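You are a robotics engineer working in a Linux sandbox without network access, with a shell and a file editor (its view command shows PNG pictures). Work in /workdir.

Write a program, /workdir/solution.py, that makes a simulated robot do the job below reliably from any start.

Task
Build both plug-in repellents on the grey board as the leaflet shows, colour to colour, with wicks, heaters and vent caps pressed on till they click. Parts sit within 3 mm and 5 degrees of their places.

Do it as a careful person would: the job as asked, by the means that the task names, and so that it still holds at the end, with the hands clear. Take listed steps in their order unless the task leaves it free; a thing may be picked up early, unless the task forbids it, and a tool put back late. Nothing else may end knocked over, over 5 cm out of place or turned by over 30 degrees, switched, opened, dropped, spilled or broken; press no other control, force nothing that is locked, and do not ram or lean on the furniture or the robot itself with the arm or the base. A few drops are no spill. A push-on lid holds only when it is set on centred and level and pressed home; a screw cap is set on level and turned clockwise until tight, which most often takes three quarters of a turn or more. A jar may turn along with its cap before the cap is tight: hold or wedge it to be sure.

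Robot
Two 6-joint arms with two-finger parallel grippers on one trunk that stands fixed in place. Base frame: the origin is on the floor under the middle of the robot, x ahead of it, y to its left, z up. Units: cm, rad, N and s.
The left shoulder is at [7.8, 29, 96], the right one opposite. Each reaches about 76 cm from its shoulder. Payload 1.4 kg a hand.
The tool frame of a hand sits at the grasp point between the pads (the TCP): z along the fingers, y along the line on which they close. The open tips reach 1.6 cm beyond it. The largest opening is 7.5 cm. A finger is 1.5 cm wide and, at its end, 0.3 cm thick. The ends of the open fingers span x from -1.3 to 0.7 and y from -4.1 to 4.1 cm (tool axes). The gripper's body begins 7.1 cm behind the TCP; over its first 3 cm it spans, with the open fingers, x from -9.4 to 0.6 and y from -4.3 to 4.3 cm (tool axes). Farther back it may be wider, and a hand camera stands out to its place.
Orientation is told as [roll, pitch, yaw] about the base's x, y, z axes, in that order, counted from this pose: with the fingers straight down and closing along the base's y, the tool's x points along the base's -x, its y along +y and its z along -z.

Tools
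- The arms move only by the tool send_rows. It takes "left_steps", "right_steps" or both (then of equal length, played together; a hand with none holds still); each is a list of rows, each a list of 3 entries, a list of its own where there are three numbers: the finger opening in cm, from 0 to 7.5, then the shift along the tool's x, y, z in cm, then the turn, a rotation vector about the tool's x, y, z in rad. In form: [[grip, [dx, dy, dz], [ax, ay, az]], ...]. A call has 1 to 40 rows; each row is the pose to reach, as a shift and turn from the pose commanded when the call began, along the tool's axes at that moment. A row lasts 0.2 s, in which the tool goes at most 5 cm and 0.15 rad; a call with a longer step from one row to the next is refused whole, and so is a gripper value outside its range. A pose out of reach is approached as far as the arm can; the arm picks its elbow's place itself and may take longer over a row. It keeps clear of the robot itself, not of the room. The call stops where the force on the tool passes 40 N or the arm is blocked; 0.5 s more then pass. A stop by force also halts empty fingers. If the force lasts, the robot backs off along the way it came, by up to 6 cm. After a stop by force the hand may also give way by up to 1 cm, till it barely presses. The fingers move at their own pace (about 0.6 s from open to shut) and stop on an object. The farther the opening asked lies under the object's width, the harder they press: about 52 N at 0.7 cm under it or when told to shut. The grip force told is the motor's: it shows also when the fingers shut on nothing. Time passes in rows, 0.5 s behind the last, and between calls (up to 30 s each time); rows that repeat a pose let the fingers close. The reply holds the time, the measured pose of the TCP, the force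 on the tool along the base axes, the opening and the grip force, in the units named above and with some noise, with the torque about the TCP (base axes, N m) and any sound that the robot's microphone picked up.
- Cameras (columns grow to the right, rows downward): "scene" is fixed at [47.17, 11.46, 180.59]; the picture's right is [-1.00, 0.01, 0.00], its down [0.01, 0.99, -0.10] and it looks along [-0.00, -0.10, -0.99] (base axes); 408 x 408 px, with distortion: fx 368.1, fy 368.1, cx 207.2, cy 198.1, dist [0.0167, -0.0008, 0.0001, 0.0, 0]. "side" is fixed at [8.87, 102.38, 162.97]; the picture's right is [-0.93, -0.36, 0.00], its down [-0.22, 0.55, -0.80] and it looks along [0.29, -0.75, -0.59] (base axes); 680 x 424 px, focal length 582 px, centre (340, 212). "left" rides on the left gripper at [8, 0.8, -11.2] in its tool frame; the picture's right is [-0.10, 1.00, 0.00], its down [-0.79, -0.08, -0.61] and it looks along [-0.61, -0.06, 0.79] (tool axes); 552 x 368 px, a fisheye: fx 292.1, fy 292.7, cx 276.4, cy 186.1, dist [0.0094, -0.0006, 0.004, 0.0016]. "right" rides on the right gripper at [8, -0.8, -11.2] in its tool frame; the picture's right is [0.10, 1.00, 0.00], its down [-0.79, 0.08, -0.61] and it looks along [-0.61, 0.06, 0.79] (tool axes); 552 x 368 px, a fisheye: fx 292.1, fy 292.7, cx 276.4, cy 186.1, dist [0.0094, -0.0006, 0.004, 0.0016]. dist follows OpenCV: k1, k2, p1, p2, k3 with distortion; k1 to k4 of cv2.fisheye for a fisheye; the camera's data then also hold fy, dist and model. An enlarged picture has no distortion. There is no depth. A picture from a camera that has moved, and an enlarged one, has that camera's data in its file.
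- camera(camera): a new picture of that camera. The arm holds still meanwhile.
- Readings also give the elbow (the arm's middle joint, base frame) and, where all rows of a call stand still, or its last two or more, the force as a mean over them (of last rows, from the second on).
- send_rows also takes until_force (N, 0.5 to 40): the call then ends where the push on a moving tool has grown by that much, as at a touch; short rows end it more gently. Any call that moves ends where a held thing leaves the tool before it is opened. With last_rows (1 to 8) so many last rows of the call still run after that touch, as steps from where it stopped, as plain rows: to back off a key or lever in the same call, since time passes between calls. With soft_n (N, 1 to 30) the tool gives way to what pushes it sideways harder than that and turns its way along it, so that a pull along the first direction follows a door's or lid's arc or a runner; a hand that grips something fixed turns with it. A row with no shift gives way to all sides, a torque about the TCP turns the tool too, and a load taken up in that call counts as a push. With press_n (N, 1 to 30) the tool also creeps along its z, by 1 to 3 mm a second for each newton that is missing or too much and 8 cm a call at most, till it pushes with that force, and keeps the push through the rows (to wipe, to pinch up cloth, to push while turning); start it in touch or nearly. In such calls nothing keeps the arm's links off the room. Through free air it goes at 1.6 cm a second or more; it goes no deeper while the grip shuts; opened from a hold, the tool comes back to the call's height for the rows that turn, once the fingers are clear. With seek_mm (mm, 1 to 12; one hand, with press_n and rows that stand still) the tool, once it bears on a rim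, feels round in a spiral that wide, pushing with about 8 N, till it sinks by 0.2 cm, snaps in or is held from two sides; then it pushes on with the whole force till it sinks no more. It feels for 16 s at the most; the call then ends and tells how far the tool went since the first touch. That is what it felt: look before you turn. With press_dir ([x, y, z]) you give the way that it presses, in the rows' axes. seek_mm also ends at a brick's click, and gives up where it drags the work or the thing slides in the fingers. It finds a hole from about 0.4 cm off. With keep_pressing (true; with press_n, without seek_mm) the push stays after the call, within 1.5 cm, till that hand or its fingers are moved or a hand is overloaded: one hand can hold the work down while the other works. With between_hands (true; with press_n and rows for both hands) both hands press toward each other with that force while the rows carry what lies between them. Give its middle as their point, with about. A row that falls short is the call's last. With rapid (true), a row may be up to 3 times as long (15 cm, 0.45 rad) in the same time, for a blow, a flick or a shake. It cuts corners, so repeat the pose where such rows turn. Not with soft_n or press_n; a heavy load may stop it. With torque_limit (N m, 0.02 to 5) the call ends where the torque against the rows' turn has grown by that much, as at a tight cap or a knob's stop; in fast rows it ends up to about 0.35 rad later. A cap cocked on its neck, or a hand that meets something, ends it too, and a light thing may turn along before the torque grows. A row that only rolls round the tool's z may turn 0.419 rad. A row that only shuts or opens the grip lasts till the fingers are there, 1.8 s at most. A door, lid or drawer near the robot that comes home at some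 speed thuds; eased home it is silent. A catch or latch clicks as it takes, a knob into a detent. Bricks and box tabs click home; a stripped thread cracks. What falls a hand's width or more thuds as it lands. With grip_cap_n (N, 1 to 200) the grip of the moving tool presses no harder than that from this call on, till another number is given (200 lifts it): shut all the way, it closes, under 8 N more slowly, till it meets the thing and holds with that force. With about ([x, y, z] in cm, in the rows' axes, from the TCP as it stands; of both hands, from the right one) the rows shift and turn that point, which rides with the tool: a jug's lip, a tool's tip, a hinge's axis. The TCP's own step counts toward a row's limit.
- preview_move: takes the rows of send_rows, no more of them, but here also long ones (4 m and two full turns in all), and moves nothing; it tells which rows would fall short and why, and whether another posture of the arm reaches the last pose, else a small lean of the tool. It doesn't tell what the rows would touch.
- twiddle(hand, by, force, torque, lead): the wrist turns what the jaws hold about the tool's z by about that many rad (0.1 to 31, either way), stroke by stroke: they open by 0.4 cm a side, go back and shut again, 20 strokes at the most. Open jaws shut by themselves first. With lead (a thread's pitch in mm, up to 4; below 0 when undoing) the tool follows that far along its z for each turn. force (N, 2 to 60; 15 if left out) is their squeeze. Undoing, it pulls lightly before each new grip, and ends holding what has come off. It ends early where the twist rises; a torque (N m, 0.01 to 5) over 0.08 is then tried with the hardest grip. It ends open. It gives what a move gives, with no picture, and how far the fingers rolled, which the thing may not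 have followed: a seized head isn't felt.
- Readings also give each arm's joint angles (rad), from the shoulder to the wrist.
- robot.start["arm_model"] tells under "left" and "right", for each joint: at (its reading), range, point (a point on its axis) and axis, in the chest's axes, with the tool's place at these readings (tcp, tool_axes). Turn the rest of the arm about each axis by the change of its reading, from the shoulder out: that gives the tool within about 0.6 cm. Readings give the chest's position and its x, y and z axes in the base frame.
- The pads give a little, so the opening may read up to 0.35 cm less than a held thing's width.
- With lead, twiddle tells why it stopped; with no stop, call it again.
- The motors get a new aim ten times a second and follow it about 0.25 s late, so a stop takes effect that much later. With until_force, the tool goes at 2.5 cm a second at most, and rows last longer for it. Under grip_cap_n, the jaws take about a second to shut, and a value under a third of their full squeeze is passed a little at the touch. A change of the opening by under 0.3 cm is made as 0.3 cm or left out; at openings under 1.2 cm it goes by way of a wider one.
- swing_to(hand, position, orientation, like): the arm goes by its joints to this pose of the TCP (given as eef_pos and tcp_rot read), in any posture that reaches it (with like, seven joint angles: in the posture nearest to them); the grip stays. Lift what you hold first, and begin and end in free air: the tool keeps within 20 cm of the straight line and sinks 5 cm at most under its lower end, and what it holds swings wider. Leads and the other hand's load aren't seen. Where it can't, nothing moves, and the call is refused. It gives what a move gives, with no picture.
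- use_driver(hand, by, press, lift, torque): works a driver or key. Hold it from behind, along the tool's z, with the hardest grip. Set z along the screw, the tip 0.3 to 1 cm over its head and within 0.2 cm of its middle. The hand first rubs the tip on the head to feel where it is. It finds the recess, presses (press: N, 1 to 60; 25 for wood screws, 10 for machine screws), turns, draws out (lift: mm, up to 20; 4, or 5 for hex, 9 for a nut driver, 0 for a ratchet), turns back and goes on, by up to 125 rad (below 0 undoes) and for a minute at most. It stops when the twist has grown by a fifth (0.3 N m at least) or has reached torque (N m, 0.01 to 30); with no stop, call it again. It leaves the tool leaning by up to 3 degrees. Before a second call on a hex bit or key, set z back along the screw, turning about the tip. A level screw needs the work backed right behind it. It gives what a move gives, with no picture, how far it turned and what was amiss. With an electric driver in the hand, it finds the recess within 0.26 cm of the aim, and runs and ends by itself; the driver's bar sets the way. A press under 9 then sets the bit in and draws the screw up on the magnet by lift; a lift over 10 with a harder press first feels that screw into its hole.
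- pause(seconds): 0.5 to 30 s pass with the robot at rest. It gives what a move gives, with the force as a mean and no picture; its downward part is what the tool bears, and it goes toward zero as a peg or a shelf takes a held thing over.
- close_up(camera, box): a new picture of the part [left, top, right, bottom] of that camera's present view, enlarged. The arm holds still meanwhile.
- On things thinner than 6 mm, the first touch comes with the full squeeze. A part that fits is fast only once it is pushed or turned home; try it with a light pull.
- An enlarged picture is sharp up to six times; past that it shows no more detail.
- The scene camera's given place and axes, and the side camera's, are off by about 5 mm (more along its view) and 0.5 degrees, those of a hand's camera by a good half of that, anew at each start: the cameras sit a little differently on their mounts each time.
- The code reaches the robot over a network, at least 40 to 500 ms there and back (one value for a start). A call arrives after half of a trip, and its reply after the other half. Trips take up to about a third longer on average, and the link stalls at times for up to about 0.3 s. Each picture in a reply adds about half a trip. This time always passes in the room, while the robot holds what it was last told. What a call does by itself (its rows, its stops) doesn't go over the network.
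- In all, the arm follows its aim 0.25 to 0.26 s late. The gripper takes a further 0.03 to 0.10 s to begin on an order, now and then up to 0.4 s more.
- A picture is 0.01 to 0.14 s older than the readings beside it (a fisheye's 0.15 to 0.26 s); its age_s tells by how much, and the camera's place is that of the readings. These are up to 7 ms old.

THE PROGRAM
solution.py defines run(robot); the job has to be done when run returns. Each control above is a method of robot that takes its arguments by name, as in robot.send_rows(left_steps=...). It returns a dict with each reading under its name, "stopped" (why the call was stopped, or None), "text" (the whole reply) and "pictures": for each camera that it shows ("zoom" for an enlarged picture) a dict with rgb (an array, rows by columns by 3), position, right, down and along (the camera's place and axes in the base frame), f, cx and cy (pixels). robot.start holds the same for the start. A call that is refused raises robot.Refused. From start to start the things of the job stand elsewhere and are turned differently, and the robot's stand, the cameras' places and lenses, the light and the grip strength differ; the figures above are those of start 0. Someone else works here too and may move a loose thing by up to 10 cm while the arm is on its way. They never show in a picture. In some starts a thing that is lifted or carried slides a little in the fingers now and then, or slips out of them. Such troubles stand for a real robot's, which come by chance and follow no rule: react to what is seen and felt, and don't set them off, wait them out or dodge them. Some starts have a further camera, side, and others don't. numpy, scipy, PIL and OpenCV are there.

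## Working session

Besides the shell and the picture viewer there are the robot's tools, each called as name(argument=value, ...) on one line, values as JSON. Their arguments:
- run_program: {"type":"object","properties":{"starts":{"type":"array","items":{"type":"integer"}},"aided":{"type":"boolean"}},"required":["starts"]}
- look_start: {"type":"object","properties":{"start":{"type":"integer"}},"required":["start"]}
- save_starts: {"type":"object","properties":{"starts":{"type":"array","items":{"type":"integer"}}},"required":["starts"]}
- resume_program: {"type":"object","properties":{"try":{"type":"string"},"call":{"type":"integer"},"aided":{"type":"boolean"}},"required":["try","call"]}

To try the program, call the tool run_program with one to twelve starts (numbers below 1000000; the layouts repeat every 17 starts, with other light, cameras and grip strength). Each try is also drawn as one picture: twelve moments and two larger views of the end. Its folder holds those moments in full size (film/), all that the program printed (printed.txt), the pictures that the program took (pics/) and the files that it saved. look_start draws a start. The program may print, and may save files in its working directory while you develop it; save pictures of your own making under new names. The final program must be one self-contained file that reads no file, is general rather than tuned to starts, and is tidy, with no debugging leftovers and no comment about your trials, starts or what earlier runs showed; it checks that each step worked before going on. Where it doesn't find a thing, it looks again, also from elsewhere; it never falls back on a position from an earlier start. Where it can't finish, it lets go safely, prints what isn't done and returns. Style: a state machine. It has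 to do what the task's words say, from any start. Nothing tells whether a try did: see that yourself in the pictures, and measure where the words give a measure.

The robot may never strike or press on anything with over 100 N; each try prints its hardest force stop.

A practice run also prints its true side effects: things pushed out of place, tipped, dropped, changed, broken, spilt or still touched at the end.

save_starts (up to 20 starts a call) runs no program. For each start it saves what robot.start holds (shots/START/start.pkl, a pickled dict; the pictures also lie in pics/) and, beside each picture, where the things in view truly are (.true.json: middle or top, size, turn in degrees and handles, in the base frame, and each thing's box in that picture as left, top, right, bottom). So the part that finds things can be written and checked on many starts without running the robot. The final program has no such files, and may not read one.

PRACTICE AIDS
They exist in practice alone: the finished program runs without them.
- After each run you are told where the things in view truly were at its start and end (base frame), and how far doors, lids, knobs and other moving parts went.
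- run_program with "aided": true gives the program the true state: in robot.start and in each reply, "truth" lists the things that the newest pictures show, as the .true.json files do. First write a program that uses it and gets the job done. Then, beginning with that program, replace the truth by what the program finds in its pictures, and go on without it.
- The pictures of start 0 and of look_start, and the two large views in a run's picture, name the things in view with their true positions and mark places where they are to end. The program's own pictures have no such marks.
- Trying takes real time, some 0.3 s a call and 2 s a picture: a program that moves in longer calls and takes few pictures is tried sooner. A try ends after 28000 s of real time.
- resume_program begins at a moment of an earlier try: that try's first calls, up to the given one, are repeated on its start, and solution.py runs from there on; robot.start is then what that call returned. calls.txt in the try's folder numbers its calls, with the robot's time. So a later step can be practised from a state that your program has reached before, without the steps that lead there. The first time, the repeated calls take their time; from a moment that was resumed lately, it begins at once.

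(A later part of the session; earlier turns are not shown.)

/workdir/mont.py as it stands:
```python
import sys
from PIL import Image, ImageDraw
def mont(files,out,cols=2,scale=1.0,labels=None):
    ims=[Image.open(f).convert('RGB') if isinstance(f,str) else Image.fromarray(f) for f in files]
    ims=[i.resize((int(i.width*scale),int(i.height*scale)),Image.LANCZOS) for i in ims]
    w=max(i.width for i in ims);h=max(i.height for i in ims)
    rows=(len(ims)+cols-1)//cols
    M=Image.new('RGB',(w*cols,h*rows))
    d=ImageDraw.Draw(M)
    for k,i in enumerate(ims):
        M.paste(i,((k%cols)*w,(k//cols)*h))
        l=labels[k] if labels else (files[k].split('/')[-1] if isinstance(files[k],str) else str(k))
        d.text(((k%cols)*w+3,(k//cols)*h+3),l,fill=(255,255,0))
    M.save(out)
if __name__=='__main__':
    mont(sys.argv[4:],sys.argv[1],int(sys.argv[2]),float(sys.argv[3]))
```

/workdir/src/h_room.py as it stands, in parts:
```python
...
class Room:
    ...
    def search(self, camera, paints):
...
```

```bash
cd /workdir && grep -E "^\[(4[3-9]|5[0-8]|7[3-9]|8[0-7]|13[0-9]|14[0-4]|16[1-5]) " runs/025_start96/log.txt | cut -c1-300; grep -E "^\[(4[3-9]|5[0-8]|7[3-9]|8[0-7]) " runs/025_start96/notes.txt | cut -c1-200
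```

```text
[43 66.5] r n1 g0.0 [-0. -0. -0.] [ 0. -0. -0.] {'grip_cap_n': 30} -> [ 45.43 -23.3   81.47] q[ 0.13  0.32  0.    2.47 -0.52  1.5   0.02] F[-0.23 -0.36  0.51] gap 1.4 30.1 {}
[44 68.1] r n5 g0.0 [-4.22  0.35 -3.51] [-0.  0.  0.] {} -> [ 45.23 -23.35  86.75] q[ 0.13  0.13  0.    2.4  -0.26  1.5   0.02] F[ 0.3  0.1 -1.7] gap 1.4 30.5 {}
[45 71.4] r n13 g0.0 [-8.64 30.54  9.62] [-0.73  0.03 -0.69] {} -> [52.71  8.77 89.52] q[ 0.6   0.85  0.    1.14  0.35  1.14 -0.39] F[-2.5 -1.6 -0.7] gap 1.4 30.6 {}
[47 74.1] r n7 g0.0 [ 3.37 -0.34  3.3 ] [-0.02  0.01  0.02] {} -> [53.12  8.98 84.79] q[ 0.6   0.96  0.    1.13  0.29  1.13 -0.39] F[-0.1  0.1  0.7] gap 1.4 30.3 {}
[49 76.3] r n3 g0.0 [-0.06 -0.1  -0.05] [-0.   -0.04 -0.  ] {} -> [53.11  8.92 84.63] q[ 0.59  0.94  0.    1.2   0.2   1.1  -0.38] F[ 0.6  0.5 -1. ] gap 1.4 30.1 {}
[51 79.3] r n5 g0.0 [ 1.36 -0.14  1.12] [-0.   -0.02 -0.  ] {'until_force': 8} -> [53.72  9.69 84.27] q[ 0.59  0.95  0.    1.24  0.08  1.07 -0.37] F[-0.7  0.2 -0.2] gap 1.4 30.0 {'stopped': "stopped in row 5 (right hand): the force on the tool changed by as much as was asked; the commanded pose now 
[52 96.9] r n4 g0.0 [-0. -0. -0.] [-0. -0. -0.] {'press_n': 8, 'press_dir': [0.83, -0.01, 0.56], 'seek_mm': 4} -> [53.84  9.83 83.91] q[ 0.58  0.94  0.    1.34 -0.1   1.02 -0.38] F[-0.62 -0.71  7.67] gap 1.4 30.0 {'the right tool went since the first touch': [0.07, 0.03, -0.06]}
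[53 98.0] r n3 g0.0 [-0.4   0.2  -1.45] [0.02 0.14 0.06] {} -> [53.28  8.59 84.08] q[ 0.59  0.94  0.    1.22  0.18  1.11 -0.38] F[-0.8  0.   3.9] gap 1.37 29.9 {}
[55 99.9] r n3 g0.0 [-0.55  0.35 -0.3 ] [-0.01  0.01  0.01] {} -> [52.49  8.08 83.73] q[ 0.59  0.94  0.    1.2   0.26  1.13 -0.37] F[-1.  -1.5 -0.8] gap 1.37 29.6 {}
[57 104.0] r n3 g0.0 [-2.61  0.16 -2.32] [-0.  0. -0.] {} -> [52.1   7.86 86.34] q[ 0.59  0.91  0.    1.13  0.39  1.13 -0.37] F[-0.1 -0.7 -0.1] gap 1.37 29.7 {}
[58 108.0] r n11 g0.0 [ 4.34 12.99 -4.67] [0.31 0.17 0.39] {} -> [37.46  7.5  87.72] q[0.87 0.52 0.   1.65 0.37 1.62 0.23] F[ 0.4  0.9 -0.1] gap 1.37 29.4 {}
[73 137.7] l n11 g0.0 [-9.32 11.24  1.08] [-0.33  0.01 -0.96] {} -> [53.63  9.3  85.65] q[0.43 0.95 0.   0.92 1.   1.8  0.68] F[-3.2  1.8 -0.9] gap 3.38 28.9 {}
[75 140.3] l n8 g0.0 [ 1.28 -0.04  4.84] [-0.03 -0.    0.01] {} -> [53.93  9.52 80.74] q[0.43 1.02 0.   0.97 0.89 1.82 0.68] F[ 0.7 -0.1  0.3] gap 3.38 28.8 {}
[77 142.4] l n6 g0.0 [ 0.73 -0.26  2.06] [ 0. -0. -0.] {'until_force': 8} -> [54.08  9.38 79.74] q[0.43 1.04 0.   0.99 0.86 1.82 0.68] F[-1.3  0.4 -1. ] gap 3.38 29.7 {'stopped': "stopped in row 5 (left hand): the force on the tool changed by as much as was asked; the commanded pose now lies on the 
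[78 159.6] l n4 g0.0 [-0.  0.  0.] [-0.  0. -0.] {'press_n': 8, 'press_dir': [0.35, -0.02, 0.94], 'seek_mm': 4} -> [54.1   9.56 79.55] q[0.42 1.04 0.   1.   0.85 1.8  0.67] F[-2.64 -0.07  8.14] gap 3.38 29.4 {'the left tool went since the first touch': [0.02, 0.02, 0.0]}
[79 160.3] l n1 g0.0 [-0.24 -0.17 -1.09] [-0.01 -0.01  0.  ] {} -> [54.13  9.58 80.1 ] q[0.43 1.04 0.   0.98 0.87 1.82 0.67] F[ 0.9 -2.2  1.9] gap 3.38 29.2 {}
[81 161.9] l n3 g0.0 [-0.1  -0.18 -0.66] [ 0.    0.01 -0.  ] {} -> [54.21  9.48 80.89] q[0.43 1.04 0.   0.93 0.92 1.82 0.68] F[-0.7  0.5  0.9] gap 3.38 28.7 {}
[83 163.3] l n2 g0.0 [ 0.31 -0.12  0.11] [ 0.01  0.01 -0.  ] {} -> [54.04  9.41 80.54] q[0.43 1.04 0.   0.95 0.9  1.81 0.68] F[-1.9  0.4  0.3] gap 3.38 29.3 {}
[85 165.5] l n5 g0.0 [ 0.73 -0.21  1.83] [ 0.01  0.01 -0.  ] {'until_force': 12} -> [54.03  9.25 78.82] q[0.43 1.06 0.   0.98 0.85 1.81 0.69] F[-0.8  0.4  2. ] gap 3.38 29.5 {}
[86 166.4] l n1 g5.3 [ 0. -0.  0.] [ 0. -0.  0.] {} -> [54.01  9.28 78.65] q[0.43 1.06 0.   0.99 0.84 1.81 0.69] F[-0.11 -0.01  0.62] gap 5.29 0.0 {}
[87 167.6] l n3 g5.3 [-1.34  0.08 -3.77] [-0.  0.  0.] {} -> [54.09  9.18 82.29] q[0.43 1.03 0.   0.9  0.96 1.81 0.69] F[ 1.7 -1.2 -0.1] gap 5.29 0.1 {}
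[130 300.1] r n21 g0.0 [ 1.98 33.4  -5.25] [-0.61 -1.18 -1.58] {} -> [46.73 19.5  89.26] q[ 0.88  0.81  0.    1.48 -0.33  1.59  0.11] F[-0.3 -0.4  0.8] gap 2.2 26.1 {}
[134 307.0] r n4 g0.0 [ 0.54 -0.81  1.04] [ 0.02  0.05 -0.02] {} -> [47.74 19.59 88.27] q[ 0.87  0.86  0.    1.39 -0.24  1.59  0.08] F[ 0.3 -0.5  0.7] gap 2.2 26.3 {}
[138 313.0] r n3 g0.0 [-0.08 -0.27 -0.1 ] [-0. -0.  0.] {} -> [47.94 19.42 88.41] q[ 0.87  0.86  0.    1.39 -0.24  1.59  0.08] F[ 0.4 -0.7  0.2] gap 2.2 25.4 {}
[142 321.4] r n10 g0.0 [ 3.88 -0.24  1.71] [-0. -0.  0.] {'until_force': 8} -> [48.03 19.61 84.69] q[ 0.87  0.94  0.    1.43 -0.39  1.59  0.08] F[-2.5 -1.7  2.2] gap 0.58 36.5 {'stopped': 'stopped in row 10 (right hand): the held thing left the tool; the commanded pose is now the measured one', 'sto
[143 323.0] r n3 g0.0 [-3.2   0.23 -1.39] [ 0. -0. -0.] {} -> [48.04 19.52 87.93] q[ 0.87  0.87  0.    1.41 -0.31  1.59  0.08] F[ 0.   0.  -1.1] gap 0.58 26.7 {}
[144 333.0] r n22 g0.0 [ 21.6  -15.93 -35.52] [0.5  1.33 1.26] {} -> [ 31.42 -21.09  81.56] q[0.12 0.67 0.   1.78 1.07 1.33 0.47] F[ 0.  -0.2  1. ] gap 0.58 26.4 {}
[161 359.9] r n1 g0.0 [-0.  0. -0.] [-0. -0. -0.] {'grip_cap_n': 30} -> [ 29.93 -21.3   75.81] q[0.13 0.58 0.   2.14 0.58 1.4  0.64] F[-0.09  0.14  0.4 ] gap 2.2 25.7 {}
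[162 361.4] r n5 g0.0 [ 1.25  0.24 -5.35] [-0.  0. -0.] {} -> [ 29.76 -21.36  81.2 ] q[0.13 0.42 0.   2.1  0.78 1.4  0.64] F[ 0.6  0.3 -0.1] gap 2.2 31.3 {}
[163 365.7] r n18 g0.0 [-0.22 38.52 -6.64] [-0.37 -1.45 -0.58] {} -> [50.6  10.87 89.55] q[ 0.92  0.8   0.    1.59 -0.44  2.33  0.33] F[-0.1  0.2 -0.5] gap 2.2 31.0 {}
[165 367.8] r n3 g0.0 [-3.37  0.22 -0.92] [-0. -0.  0.] {} -> [50.57 10.93 92.61] q[ 0.92  0.74  0.    1.56 -0.35  2.33  0.33] F[-0.5  0.3 -1. ] gap 2.2 31.4 {}
[43 66s 270] gripped 1.4 30.1 [ 0.05  0.2  -0.02]
[44 68s 279] state carry
[45 71s 297] state insert
[46 71s 303] sight board [0.77] [0.81 0.45 0.22] [-0.45  1.37 -2.33]
[46 71s 303]   arm right [ 0.71 -0.31 -1.5 ] [-4.5   0.39  2.13] q [ 0.6   0.86  1.14  0.34 -0.43 -0.39] [ 4.35  1.3  -3.22]
[46 71s 304] measure False 0.84
[46 71s 304] held [-0.1  -0.    0.25] [-0.02  0.68  0.05]
[46 71s 304] align [-0.08  0.37  6.58] 0.51
[48 74s 320] sight board [0.77] [-0.   -0.    0.07] [ 0.15 -0.2  -0.08]
[48 74s 320]   arm right [ 0.71 -0.29 -1.53] [-4.58  0.6   2.3 ] q [ 0.6   0.96  1.14  0.28 -0.44 -0.39] [ 4.44  1.38 -3.14]
[48 74s 320] measure False 0.82
[48 74s 320] held [ 0.08  0.   -0.06] [ 0.07  1.63 -0.19]
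[48 74s 320] align [-0.11  0.31  1.83] 0.33
[50 76s 332] sight board [0.73] [ 0.05 -0.01  0.08] [ 0.07 -0.05 -0.02]
[50 76s 332]   arm right [ 0.7  -0.23 -1.65] [-4.62  0.62  2.19] q [ 0.59  0.94  1.2   0.2  -0.47 -0.38] [ 4.48  1.38 -3.14]
[50 76s 333] measure False 0.82
[50 76s 333] held [ 0.05 -0.01 -0.02] [ 0.06  1.13 -0.14]
[50 76s 333] align [-0.06  0.23  1.57] 0.23
[51 79s 349] lowered True [0.5  0.84 1.14] [-0.7  0.2 -0.2]
[52 97s 462] sought [0.72 1.08 0.69] [-0.62 -0.71  7.67] None
[54 98s 473] sight board [0.72] [-0.36 -0.18 -0.29] [-0.85  0.86 -0.1 ]
[54 98s 473]   arm right [ 0.98 -0.12 -1.38] [-3.81 -0.23  2.28] q [ 0.59  0.94  1.22  0.18 -0.46 -0.38] [ 4.    1.18 -3.41]
[54 98s 473] measure False 0.82
[54 98s 473] held [-0.08  0.    0.1 ] [ 0.07 -1.13 -0.17]
[54 98s 473] align [-0.34 -0.24  1.28] 0.42
[56 100s 487] sight board [0.74] [0.09 0.35 0.25] [ 0.74 -0.67  0.32]
[56 100s 487]   arm right [ 0.87 -0.47 -1.52] [-4.51  0.53  2.16] q [ 0.59  0.94  1.2   0.26 -0.44 -0.37] [ 4.42  1.47 -3.12]
[56 100s 488] measure False 0.65
[56 100s 488] measure False 0.58
[56 100s 488] measure False 0.87
[56 100s 488] held [-0.67 -0.01  0.46] [  0.06 -16.66  -0.11]
[56 100s 488] align [0.16 0.06 0.93] 1.22
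[56 100s 488] state replan
[56 100s 489] state carry
[56 100s 490] TROUBLE the right arm has no clear way
[56 100s 490] state recover
[57 104s 511] state carry
[58 108s 529] state set_down
[73 138s 625] state insert
[74 138s 628] sight board [0.91] [ 0.59  0.09 -0.04] [1.15 0.59 0.24]
[74 138s 628]   arm left [-0.05  0.41 -0.15] [-1.89  0.98  1.17] q [-0.43  0.95  0.92  1.   -0.23 -0.68] [ 1.01  1.16 -1.76]
[74 138s 628] measure False 0.91
[74 138s 628] held [-0.1   0.01  0.14] [ 0.01  0.31 -0.03]
[74 138s 628] align [0.04 0.49 6.89] 0.5
[76 140s 640] sight board [0.93] [-0.11 -0.03 -0.07] [-0.16 -0.09 -0.34]
[76 140s 640]   arm left [ 0.08  0.45 -0.1 ] [-1.72  1.02  1.55] q [-0.43  1.02  0.97  0.89 -0.25 -0.68] [ 1.05  1.09 -1.83]
[76 140s 641] measure False 0.92
[76 140s 641] held [-0.01  0.    0.01] [ 0.01 -0.17 -0.01]
[76 140s 641] align [0.22 0.   1.99] 0.22
[77 142s 650] lowered True [0.07 0.04 0.99] [-1.3  0.4 -1. ]
[78 160s 739] sought [0.09 0.22 0.8 ] [-2.64 -0.07  8.14] None
[80 160s 745] sight board [0.91] [0.05 0.   0.07] [-0.01 -0.22  0.11]
[80 160s 745]   arm left [ 0.04  0.43 -0.19] [-1.72  1.25  1.44] q [-0.43  1.04  0.98  0.87 -0.25 -0.67] [ 1.08  1.15 -1.77]
[80 160s 745] measure False 0.93
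[80 160s 745] held [-0.   -0.   -0.01] [ 0.05 -0.79 -0.04]
[80 160s 745] align [ 0.17 -0.21  1.25] 0.27
[82 162s 755] sight board [0.92] [-0.06 -0.07 -0.02] [-0.02  0.22 -0.16]
[82 162s 755]   arm left [ 0.09  0.52 -0.15] [-1.7   1.01  1.61] q [-0.43  1.04  0.93  0.92 -0.25 -0.68] [ 1.05  1.08 -1.83]
[82 162s 755] measure False 0.9
[82 162s 755] held [ 0.01  0.01 -0.  ] [-0.05  0.14  0.03]
[82 162s 755] align [ 0.09 -0.31  2.12] 0.32
[84 163s 762] sight board [0.92] [ 0.03 -0.1   0.  ] [-0.09 -0.07 -0.04]
[84 163s 762]   arm left [ 0.07  0.61 -0.16] [-1.6   1.1   1.66] q [-0.43  1.04  0.95  0.9  -0.25 -0.68] [ 1.07  1.07 -1.83]
[84 163s 763] measure False 0.93
[84 163s 763] held [-0.01 -0.    0.  ] [ 0.02 -0.18 -0.01]
[84 163s 763] align [ 0.16 -0.12  1.77] 0.2
[85 166s 771] lowered False [-0.01  0.07  0.02] [-0.8  0.4  2. ]
[87 168s 778] state verify
```

```bash
cd /workdir && ls runs/025_start96/ | grep -E "fit(05[0-6]|091|097|13[0-9]|14[01]|164)" | tr '\n' ' '
```

```text
fit050_017_board.jpg fit050_018_bottle.jpg fit054_019_board.jpg fit054_020_bottle.jpg fit056_021_board.jpg fit056_022_bottle.jpg fit056_023_bottle.jpg fit056_024_bottle.jpg fit056_025_bottle.jpg fit091_040_wick.jpg fit091_041_wick.jpg fit097_042_wick.jpg fit097_043_wick.jpg fit131_049_board.jpg fit132_050_wick.jpg fit132_051_wick.jpg fit132_052_wick.jpg fit132_053_wick.jpg fit132_054_wick.jpg fit132_055_wick.jpg fit132_056_wick.jpg fit132_057_wick.jpg fit132_058_wick.jpg fit132_059_wick.jpg fit132_060_wick.jpg fit132_061_wick.jpg fit133_062_wick.jpg fit133_063_wick.jpg fit133_064_bottle.jpg fit135_065_board.jpg fit136_066_wick.jpg fit136_067_wick.jpg fit136_068_wick.jpg fit136_069_wick.jpg fit136_070_wick.jpg fit136_071_wick.jpg fit136_072_wick.jpg fit136_073_wick.jpg fit136_074_wick.jpg fit136_075_wick.jpg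 fit136_076_wick.jpg fit137_077_wick.jpg fit137_078_bottle.jpg fit139_079_board.jpg fit140_080_wick.jpg fit140_081_wick.jpg fit140_082_wick.jpg fit140_083_wick.jpg fit140_084_wick.jpg fit140_085_wick.jpg fit140_086_wick.jpg fit140_087_wick.jpg fit140_088_wick.jpg fit140_089_wick.jpg fit140_090_wick.jpg fit140_091_wick.jpg fit140_092_wick.jpg fit141_093_wick.jpg fit141_094_bottle.jpg fit164_100_board.jpg 
```

```bash
cd /workdir/runs/025_start96 && python3 ../../mont.py ../../v/m.png 3 1 fit050_018_bottle.jpg fit091_040_wick.jpg fit131_049_board.jpg fit132_050_wick.jpg fit133_062_wick.jpg fit164_100_board.jpg
```

```text
(no output)
```

View /workdir/v/m.png

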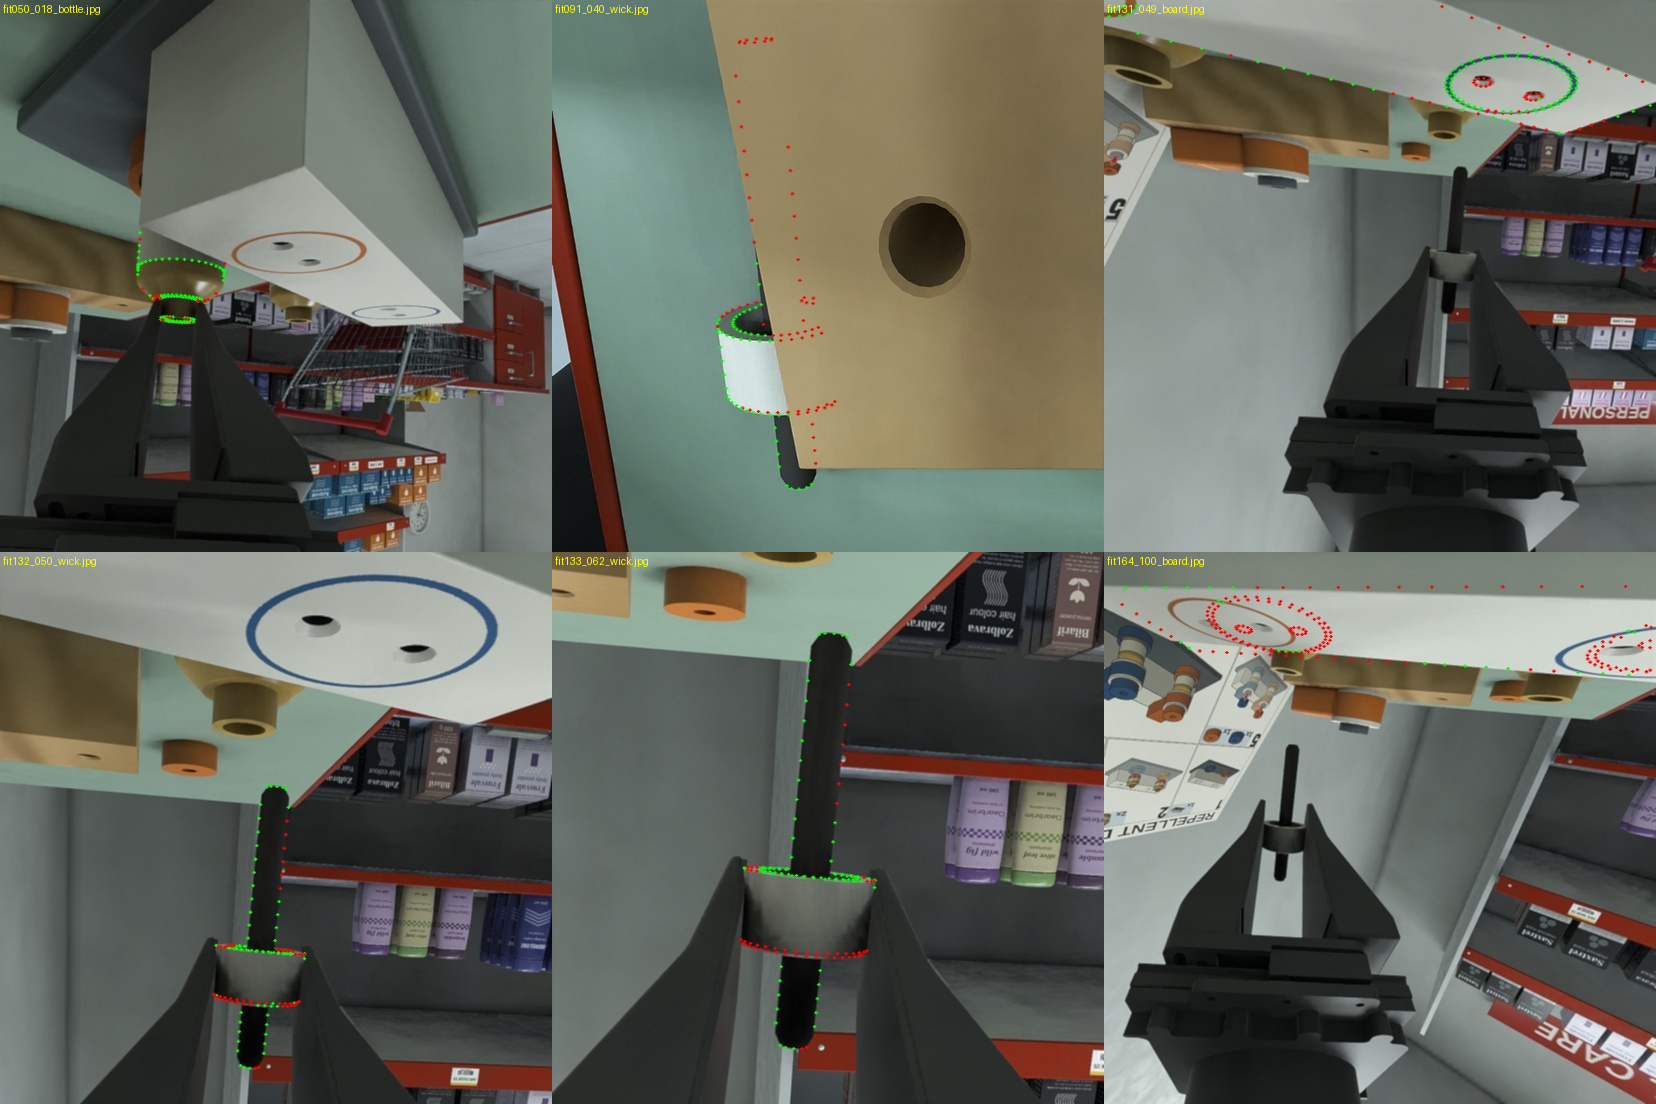

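```bash
cd /workdir && cat > st.py <<'E'
import sys,glob,re
key=sys.argv[1]
for f in sorted(sum((glob.glob(f'runs/{p}*/notes.txt') for p in sys.argv[2:]),[])):
    cur=None; al=''
    for l in open(f):
        l=re.sub(r' +',' ',l.strip()).replace('[ ','[').replace(' ]',']')
        m=re.search(r"choose \('(\w+)', '(\w)",l)
        if m: cur=m.group(1)+' '+m.group(2); g=l[l.rfind('('):]
        if ' align ' in l: al=l.split('align')[1]
        if re.search(key,l): print(f.split('/')[1][4:],cur,g if cur else '',l,'|',al if 'lowered' in l else '')
E
python3 st.py 'lowered|sought' 019 020 021_start26 025 | sort -k2,2 -s | cut -c1-170
```

```text
start17 bottle b ('left', 3.6, True) [28 44s 142] lowered False [0.11 -0.03 -0.02] [-2.9 0. 3.] |  [0.05 0.02 1.99] 0.08
start17 bottle o ('right', 3.6, True) [52 78s 257] lowered False [0.16 0.11 -0.11] [-1.9 -2.2 2.5] |  [-0.12 -0.03 1.92] 0.12
start25 bottle b ('left', 3.6, True) [47 110s 414] lowered True [0.2 0.17 0.49] [-0.1 0.2 0.3] |  [-0.04 0.19 1.66] 0.28
start20 bottle b ('left', 3.5, True) [28 46s 249] lowered False [-0.01 -0.1 0.06] [-0.6 0.9 4.5] |  [0.15 -0.08 1.78] 0.17
start20 bottle o ('right', 3.5, True) [50 80s 460] lowered False [0.13 0.08 0.01] [-0.9 -1.7 -0.7] |  [-0.17 0.01 1.63] 0.17
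start22 bottle o ('left', 3.5, True) [28 43s 227] lowered True [0.04 0.03 0.12] [-2.4 1. 0.7] |  [-0.09 0.11 1.8] 0.14
start22 bottle b ('right', 3.5, True) [48 75s 436] lowered True [0.06 0.08 -0.07] [-1.9 -1.4 1.1] |  [0.15 0.02 1.85] 0.15
start26 bottle o ('left', 3.5, True) [30 45s 272] lowered False [-0.16 -0.08 0.03] [-0.6 1.4 5.1] |  [0.12 0.05 1.91] 0.13
start26 bottle b ('right', 1.55, True) [50 76s 465] lowered False [0.05 0.07 0.03] [-2.6 -2.2 3.3] |  [0.15 0.01 1.82] 0.15
start115 bottle o ('left', 3.5, True) [26 47s 193] lowered True [-0.04 -0.05 0.95] [-1.6 0.8 -0.7] |  [0.12 -0.16 1.96] 0.2
start115 bottle o ('left', 3.5, True) [27 65s 296] sought [-0.02 -0.15 0.02] [-2.21 2.36 8.04] None | 
start115 bottle b ('right', 3.5, True) [76 173s 674] lowered False [-0.05 -0.01 0.08] [-1.5 1.7 6.6] |  [-0.07 0.03 2.28] 0.08
start129 bottle o ('left', 3.5, True) [28 47s 180] lowered False [-0.11 -0.07 0.01] [-0.8 1. 3.8] |  [0.06 -0.02 1.9] 0.09
start129 bottle b ('right', 3.5, True) [49 82s 330] lowered False [0.07 0.06 0.03] [-0.8 -0.2 -0.1] |  [-0. -0.02 1.84] 0.04
start69 bottle o ('left', 3.5, True) [29 47s 179] lowered True [0.02 0.06 0.03] [-1.8 -0.1 0.9] |  [-0.2 -0.06 1.61] 0.21
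start69 bottle b ('left', 3.5, True) [44 66s 259] lowered False [0.06 0.05 -0.02] [-0.7 0.2 5.4] |  [0.06 -0.05 2.02] 0.08
start70 bottle o ('left', 3.5, True) [28 45s 166] lowered True [-0.09 0.03 0.09] [0.5 -0.8 1.4] |  [0.05 -0.1 2.01] 0.11
start70 bottle b ('right', 3.5, True) [47 74s 287] lowered True [-0.07 0.03 1.02] [-1.3 -1.5 0.6] |  [0.14 0.16 1.93] 0.21
start70 bottle b ('right', 3.5, True) [48 91s 394] sought [-0.09 0. 0.93] [-2.36 -0.5 8.29] None | 
start70 bottle b ('right', 3.5, True) [51 94s 412] lowered False [-0.01 0.05 0.05] [0.2 -0.2 -0.2] |  [0.15 -0.04 1.04] 0.16
start75 bottle b ('right', 3.5, True) [26 46s 182] lowered False [0.04 0.05 -0.01] [-0.9 0.1 9.4] |  [0.14 -0.13 1.99] 0.19
start75 bottle o ('left', 3.5, True) [43 77s 304] lowered False [0.04 0.06 0.04] [-3.1 1.8 4.5] |  [-0.12 0.12 1.89] 0.17
start80 bottle o ('left', 3.5, True) [28 50s 182] lowered False [-0.01 -0.04 -0.] [-1.4 0.3 6.7] |  [-0.04 -0. 1.82] 0.08
start80 bottle b ('left', 3.5, True) [43 73s 272] lowered False [0.07 -0.05 -0.05] [-2. 1.4 3.1] |  [-0.16 -0.08 1.9] 0.18
start93 bottle b ('right', 3.5, True) [30 52s 221] lowered False [0.07 0.09 -0.04] [-0.7 -0.7 6.] |  [-0.07 -0.11 2.01] 0.13
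start93 bottle o ('left', 3.5, True) [47 86s 356] lowered False [0.08 0.08 -0.07] [0.6 -0.3 5.6] |  [0.04 -0.17 2.44] 0.2
start96 bottle b ('left', 1.55, True) [30 46s 200] lowered False [0.07 0.14 -0.02] [-2.5 1.1 4.2] |  [-0.07 0.09 1.86] 0.13
start96 bottle o ('right', 1.55, True) [51 79s 349] lowered True [0.5 0.84 1.14] [-0.7 0.2 -0.2] |  [-0.06 0.23 1.57] 0.23
start96 bottle o ('right', 1.55, True) [52 97s 462] sought [0.72 1.08 0.69] [-0.62 -0.71 7.67] None | 
start96 bottle o ('left', 3.5, True) [77 142s 650] lowered True [0.07 0.04 0.99] [-1.3 0.4 -1.] |  [0.22 0. 1.99] 0.22
start96 bottle o ('left', 3.5, True) [78 160s 739] sought [0.09 0.22 0.8] [-2.64 -0.07 8.14] None | 
start96 bottle o ('left', 3.5, True) [85 166s 771] lowered False [-0.01 0.07 0.02] [-0.8 0.4 2.] |  [0.16 -0.12 1.77] 0.2
start17 cap b ('left', 4.2, True) [232 375s 1381] lowered False [0.02 -0.03 0.2] [1.6 -0.1 0.5] |  [0.07 0.03 0.72] 0.08
start17 cap o ('left', 4.2, True) [255 406s 1512] lowered True [0.1 -0.03 0.17] [-1.4 0.1 1.7] |  [0.15 0.12 1.24] 0.19
start20 cap o ('left', 4.2, True) [223 379s 2205] lowered False [-0.01 -0.1 0.16] [0.1 0.8 5.2] |  [0.15 -0.05 1.06] 0.16
start20 cap b ('left', 4.2, True) [273 469s 2631] lowered True [-0.04 -0.11 0.21] [-0.6 2.1 -0.2] |  [-0. 0.16 1.39] 0.16
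start22 cap b ('right', 4.2, True) [186 306s 1940] lowered False [0.05 0.01 0.07] [-2.5 -1.6 1.7] |  [-0.02 -0.1 1.17] 0.1
start22 cap o ('left', 4.2, True) [210 345s 2152] lowered True [0.1 -0.04 0.25] [0.9 -0.3 1.6] |  [-0.05 -0.18 1.66] 0.19
start26 cap b ('right', 4.2, True) [208 327s 1963] lowered True [-0.04 -0.23 0.87] [-1.1 -1.5 1.2] |  [0.01 -0.01 1.38] 0.02
start26 cap b ('right', 4.2, True) [209 344s 2139] sought [0.1 -0.36 -0.06] [-0.6 0.48 8.15] None | 
start26 cap o ('left', 4.2, True) [234 384s 2370] lowered True [0.03 -0.09 0.78] [-0.7 1. -0.6] |  [-0.12 0.11 1.46] 0.16
start26 cap o ('left', 4.2, True) [235 402s 2538] sought [-0.11 -0.27 0.11] [-0.82 1.15 8.33] None | 
start115 cap b ('left', 4.2, True) [244 504s 2110] lowered True [0.02 -0.05 1.1] [-1.9 1.1 -0.8] |  [0.06 0. 1.39] 0.07
start115 cap b ('left', 4.2, True) [245 522s 2224] sought [0.05 0.12 0.1] [-1.44 0.93 8.08] None | 
start115 cap o ('left', 4.2, True) [278 588s 2482] lowered True [0.05 0.01 0.94] [-2.6 0.6 -0.2] |  [0.1 -0.18 1.71] 0.21
start115 cap o ('left', 4.2, True) [279 604s 2616] sought [-0.2 -0.28 0.23] [-0.52 -0.13 7.78] stopped in row 4 (left hand): it sank and bears again, or is held from two 
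start129 cap b ('left', 4.2, True) [265 567s 2062] lowered True [0.1 0.34 0.86] [-2.4 0.8 -1.1] |  [0.02 0.23 1.37] 0.24
start129 cap b ('left', 4.2, True) [266 585s 2181] sought [0.07 0.22 0.54] [-0.59 -0.35 8.1] None | 
start129 cap b ('left', 4.2, True) [269 589s 2219] lowered False [-0.05 -0.04 0.06] [1. 0.4 4.3] |  [-0.1 -0.07 0.62] 0.13
start129 cap o ('left', 4.2, True) [305 663s 2491] lowered False [0.06 -0.1 0.14] [-1.2 0.4 5.4] |  [0.09 -0.03 1.44] 0.1
start70 cap o ('left', 4.2, True) [184 310s 1183] lowered True [0.02 0.06 0.2] [-0.5 0.5 1.2] |  [0.09 0.05 1.72] 0.1
start70 cap b ('left', 4.2, True) [206 341s 1294] lowered True [-0.04 0.02 0.21] [-0.2 -0.5 2.4] |  [0.02 -0.08 1.48] 0.08
start75 cap o ('left', 4.2, True) [177 305s 1174] lowered True [0.07 -0.07 0.24] [-1.5 0.9 2.8] |  [-0.19 -0.02 1.62] 0.2
start75 cap b ('right', 4.2, True) [200 346s 1318] lowered False [0.1 -0.08 0.05] [-1.6 0.6 5.] |  [-0.04 -0.1 1.17] 0.11
start80 cap b ('right', 4.2, True) [206 362s 1273] lowered False [0.06 0.14 0.15] [-1.1 -0.3 2.6] |  [0. -0.04 1.44] 0.04
start80 cap o ('left', 4.2, True) [229 406s 1417] lowered True [0.06 -0.04 0.85] [-1.4 0.1 -0.7] |  [-0.08 -0.21 1.49] 0.23
start80 cap o ('left', 4.2, True) [230 424s 1535] sought [0.01 -0.05 -0.14] [-1.2 0.2 8.12] None | 
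start93 cap b ('left', 4.2, True) [217 438s 1709] lowered True [-0.04 0.12 0.83] [-1.7 1.4 0.1] |  [-0. 0.17 1.37] 0.17
start93 cap b ('left', 4.2, True) [218 456s 1822] sought [-0.01 0.24 0.01] [-0.33 -0.54 8.11] None | 
start93 cap o ('left', 4.2, True) [253 530s 2092] lowered True [0.39 -0.09 0.8] [-0.9 -0.5 0.2] |  [0.1 -0.17 1.8] 0.2
start93 cap o ('left', 4.2, True) [254 547s 2213] sought [0.3 -0.15 0.52] [-1.33 -0.04 8.05] None | 
start93 cap o ('left', 4.2, True) [257 551s 2243] lowered False [0.01 -0.02 0.13] [5.1 -1. -0.1] |  [0.02 0.03 0.55] 0.09
start17 heater o ('right', 3.48, True) [171 276s 1025] lowered False [0.06 0.1 0.07] [-1.3 -1.4 5.5] |  [-0.08 -0.03 2.84] 0.09
start17 heater b ('left', 3.48, True) [208 343s 1272] lowered True [0.14 0.07 0.22] [-1. 0.7 2.7] |  [0. -0.01 2.83] 0.06
start20 heater o ('left', 3.6, True) [161 270s 1613] lowered True [0.09 -0.03 0.16] [-2.6 1.1 -0.6] |  [0.24 0.04 2.62] 0.26
start20 heater b ('left', 3.6, True) [198 344s 2012] lowered False [0.09 -0.06 0.16] [2.2 0.4 4.6] |  [0.08 0.13 2.68] 0.18
start22 heater o ('left', 3.6, True) [139 234s 1508] lowered True [-0.01 0. 0.17] [1.7 -0.1 2.1] |  [-0.08 -0.04 3.] 0.17
start22 heater b ('right', 3.6, True) [163 274s 1761] lowered False [0.09 -0.05 0.05] [-0.6 0.4 2.6] |  [0.07 -0.15 2.8] 0.18
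start26 heater o ('left', 3.6, True) [154 241s 1509] lowered True [0.08 0.01 0.23] [-3.6 0.5 -1.3] |  [-0.1 0.03 2.98] 0.16
start26 heater b ('right', 3.6, True) [185 295s 1766] lowered True [0.01 0. 0.16] [-0.9 -1.2 0.2] |  [0.21 -0.09 3.02] 0.25
start115 heater b ('left', 3.6, True) [158 331s 1273] lowered True [-0.02 -0.07 0.2] [-1.6 1.1 0.1] |  [0.05 0.11 3.26] 0.13
start115 heater o ('left', 5.0, True) [181 366s 1411] lowered True [1.45 -0.45 1.78] [0.3 -0.6 1.2] |  [-0.13 -0.09 3.22] 0.24
start115 heater o ('left', 5.0, True) [182 372s 1450] sought [1.11 -0.78 1.32] [-0.06 0.16 6.11] stopped in row 4 (left hand): it sank and bears again, or is held from tw
start115 heater o ('left', 5.0, True) [187 379s 1492] lowered False [1.46 -0.59 1.45] [-1.1 0.9 7.2] |  [-0.03 -0.01 3.31] 0.04
start115 heater o ('left', 5.0, True) [188 396s 1603] sought [1.53 -0.74 1.47] [-0.26 0.2 8.08] None | 
start115 heater o ('left', 5.0, True) [197 408s 1685] lowered True [0.99 -0.54 1.52] [-1.8 0.6 2.9] |  [0.12 -0.01 2.88] 0.14
start115 heater o ('left', 5.0, True) [198 425s 1796] sought [0.51 -0.65 1.37] [-1.87 0.93 7.87] None | 
start115 heater o ('left', 3.6, True) [221 469s 1961] lowered False [-0.09 -0.09 0.11] [-3.2 0.5 4.4] |  [0.18 0.04 3.25] 0.24
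start129 heater o ('left', 3.6, True) [188 395s 1490] lowered False [-0.01 -0.09 0.07] [1.3 -0.2 6.] |  [0.11 0.13 2.73] 0.24
start129 heater b ('right', 5.0, True) [237 494s 1828] lowered False [-0.08 0.23 -0.02] [-0.6 -1.3 5.2] |  [0.07 -0.09 3.12] 0.12
start70 heater o ('left', 3.6, True) [136 230s 899] lowered True [-0.06 0. 0.25] [-1.3 -0.4 -0.7] |  [0.03 -0.17 3.07] 0.18
start70 heater b ('right', 3.6, True) [160 270s 1040] lowered True [-0.02 0.06 0.26] [-0.2 0.7 2.6] |  [-0.05 -0.03 2.93] 0.08
start75 heater b ('right', 3.6, True) [127 222s 841] lowered True [0.13 -0.03 0.18] [-2.6 -1.3 0.9] |  [-0.01 -0.12 3.13] 0.13
start75 heater o ('left', 3.6, True) [153 267s 1018] lowered False [0.08 -0.1 0.16] [-1.3 -0.5 3.2] |  [-0.06 -0.1 2.78] 0.16
start80 heater o ('left', 3.6, True) [154 275s 964] lowered True [0.02 -0.04 0.15] [-2.2 0.2 -0.2] |  [-0.02 -0.22 3.03] 0.25
start80 heater b ('right', 3.6, True) [183 324s 1133] lowered False [0.1 -0. 0.06] [-0.1 -0.1 4.2] |  [0.08 -0. 2.72] 0.1
start93 heater b ('left', 5.0, True) [152 306s 1214] lowered False [0.06 -0.09 -0.07] [0.8 1.1 5.1] |  [-0.01 -0.05 2.99] 0.06
start93 heater o ('right', 3.6, True) [193 391s 1535] lowered False [0.08 0.06 0.07] [-1.2 -1.1 5.6] |  [-0.13 -0.05 3.07] 0.16
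start17 wick o ('left', 2.3, True) [72 117s 406] lowered False [-0.01 0.03 0.88] [0. 1.1 0.9] |  [0.06 -0.04 5.37] 0.1
start17 wick b ('left', 2.3, True) [114 179s 664] lowered False [0.06 -0.03 1.01] [0.3 -0.2 1.4] |  [-0.05 0.12 5.27] 0.13
start20 wick o ('left', 2.3, True) [68 117s 648] lowered False [0.01 -0.01 0.87] [-1.6 0.7 0.4] |  [0.04 0.09 5.27] 0.1
start20 wick b ('left', 2.3, True) [108 182s 1063] lowered False [0.05 0.02 1.04] [0.6 0.8 0.7] |  [-0.03 -0.11 5.23] 0.12
start22 wick b ('right', 2.3, True) [66 101s 567] lowered False [0.03 -0.1 1.13] [-1. 0.4 0.4] |  [0.12 -0.08 5.24] 0.14
start22 wick o ('left', 0.7, True) [100 178s 1087] lowered False [1.47 -1. 4.29] [0.6 -1.7 7.] |  [0.03 0.04 5.18] 0.19
start22 wick o ('left', 0.7, True) [114 200s 1276] lowered False [-0.1 -0.1 1.01] [-0.1 -0.3 -0.2] |  [-0.07 -0.04 5.29] 0.08
start26 wick o ('right', 2.3, True) [88 134s 869] lowered False [0.04 0.07 0.99] [-0.8 0.9 0.] |  [-0.11 0.16 5.13] 0.2
start26 wick b ('left', 2.3, True) [129 207s 1304] lowered False [-0.08 -0.11 1.02] [-0.1 0.1 -0.3] |  [0.02 0.09 5.01] 0.1
start115 wick b ('right', 2.3, True) [93 208s 802] lowered False [0.12 -0.02 0.98] [-0.4 -1.3 0.5] |  [0.09 0.04 5.37] 0.1
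start115 wick o ('left', 2.3, True) [133 290s 1111] lowered False [-0.14 -0.03 0.99] [-1.3 0.2 0.3] |  [-0.03 -0.18 5.05] 0.18
start129 wick b ('right', 2.3, True) [72 140s 585] lowered False [-0. -0.18 0.97] [0.3 1.1 -0.3] |  [0.2 0.15 5.28] 0.25
start129 wick o ('right', 2.3, True) [143 306s 1185] lowered False [0.12 0.03 1.19] [0.2 0.4 0.6] |  [-0. 0.05 4.94] 0.05
start69 wick o ('left', 2.3, True) [61 95s 385] lowered False [0.09 -0.03 0.93] [0.3 0.7 0.6] |  [-0.18 -0.08 5.43] 0.2
start70 wick b ('right', 2.3, True) [83 144s 598] lowered False [-0.11 0.12 1.01] [-0.4 -0.4 0.6] |  [0.18 0.01 5.21] 0.18
start70 wick o ('left', 2.3, True) [110 192s 751] lowered False [-0.11 0.09 0.97] [0.4 1. 0.] |  [0.17 -0.09 5.43] 0.19
start75 wick o ('left', 2.3, True) [62 109s 438] lowered False [0.05 -0.02 1.04] [-0.2 0.6 1.] |  [-0.09 0.01 5.13] 0.11
start75 wick b ('right', 2.3, True) [101 182s 687] lowered False [0.02 -0.06 0.93] [-1.4 -0.8 0.6] |  [0.04 0.04 5.06] 0.06
start80 wick o ('left', 2.3, True) [60 102s 388] lowered False [0.11 0.08 1.03] [-1. 0.4 0.5] |  [-0.19 -0.07 5.27] 0.2
start80 wick b ('left', 2.3, True) [129 237s 820] lowered False [0. -0.01 0.96] [0. 0. 0.2] |  [0. 0.12 4.93] 0.24
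start93 wick o ('left', 2.3, True) [64 120s 506] lowered False [-0.01 -0.05 1.1] [0.9 0.5 0.3] |  [-0.05 0.05 5.3] 0.07
start93 wick b ('left', 2.3, True) [128 265s 1059] lowered False [0.01 -0.04 1.] [-1.1 -0.8 1.1] |  [-0.11 0.22 5.53] 0.24
start96 wick b ('right', 2.3, True) [192 426s 1755] lowered False [-0.01 0.09 1.12] [-0.6 -1.1 1.4] |  [-0.13 0.04 5.21] 0.13
```

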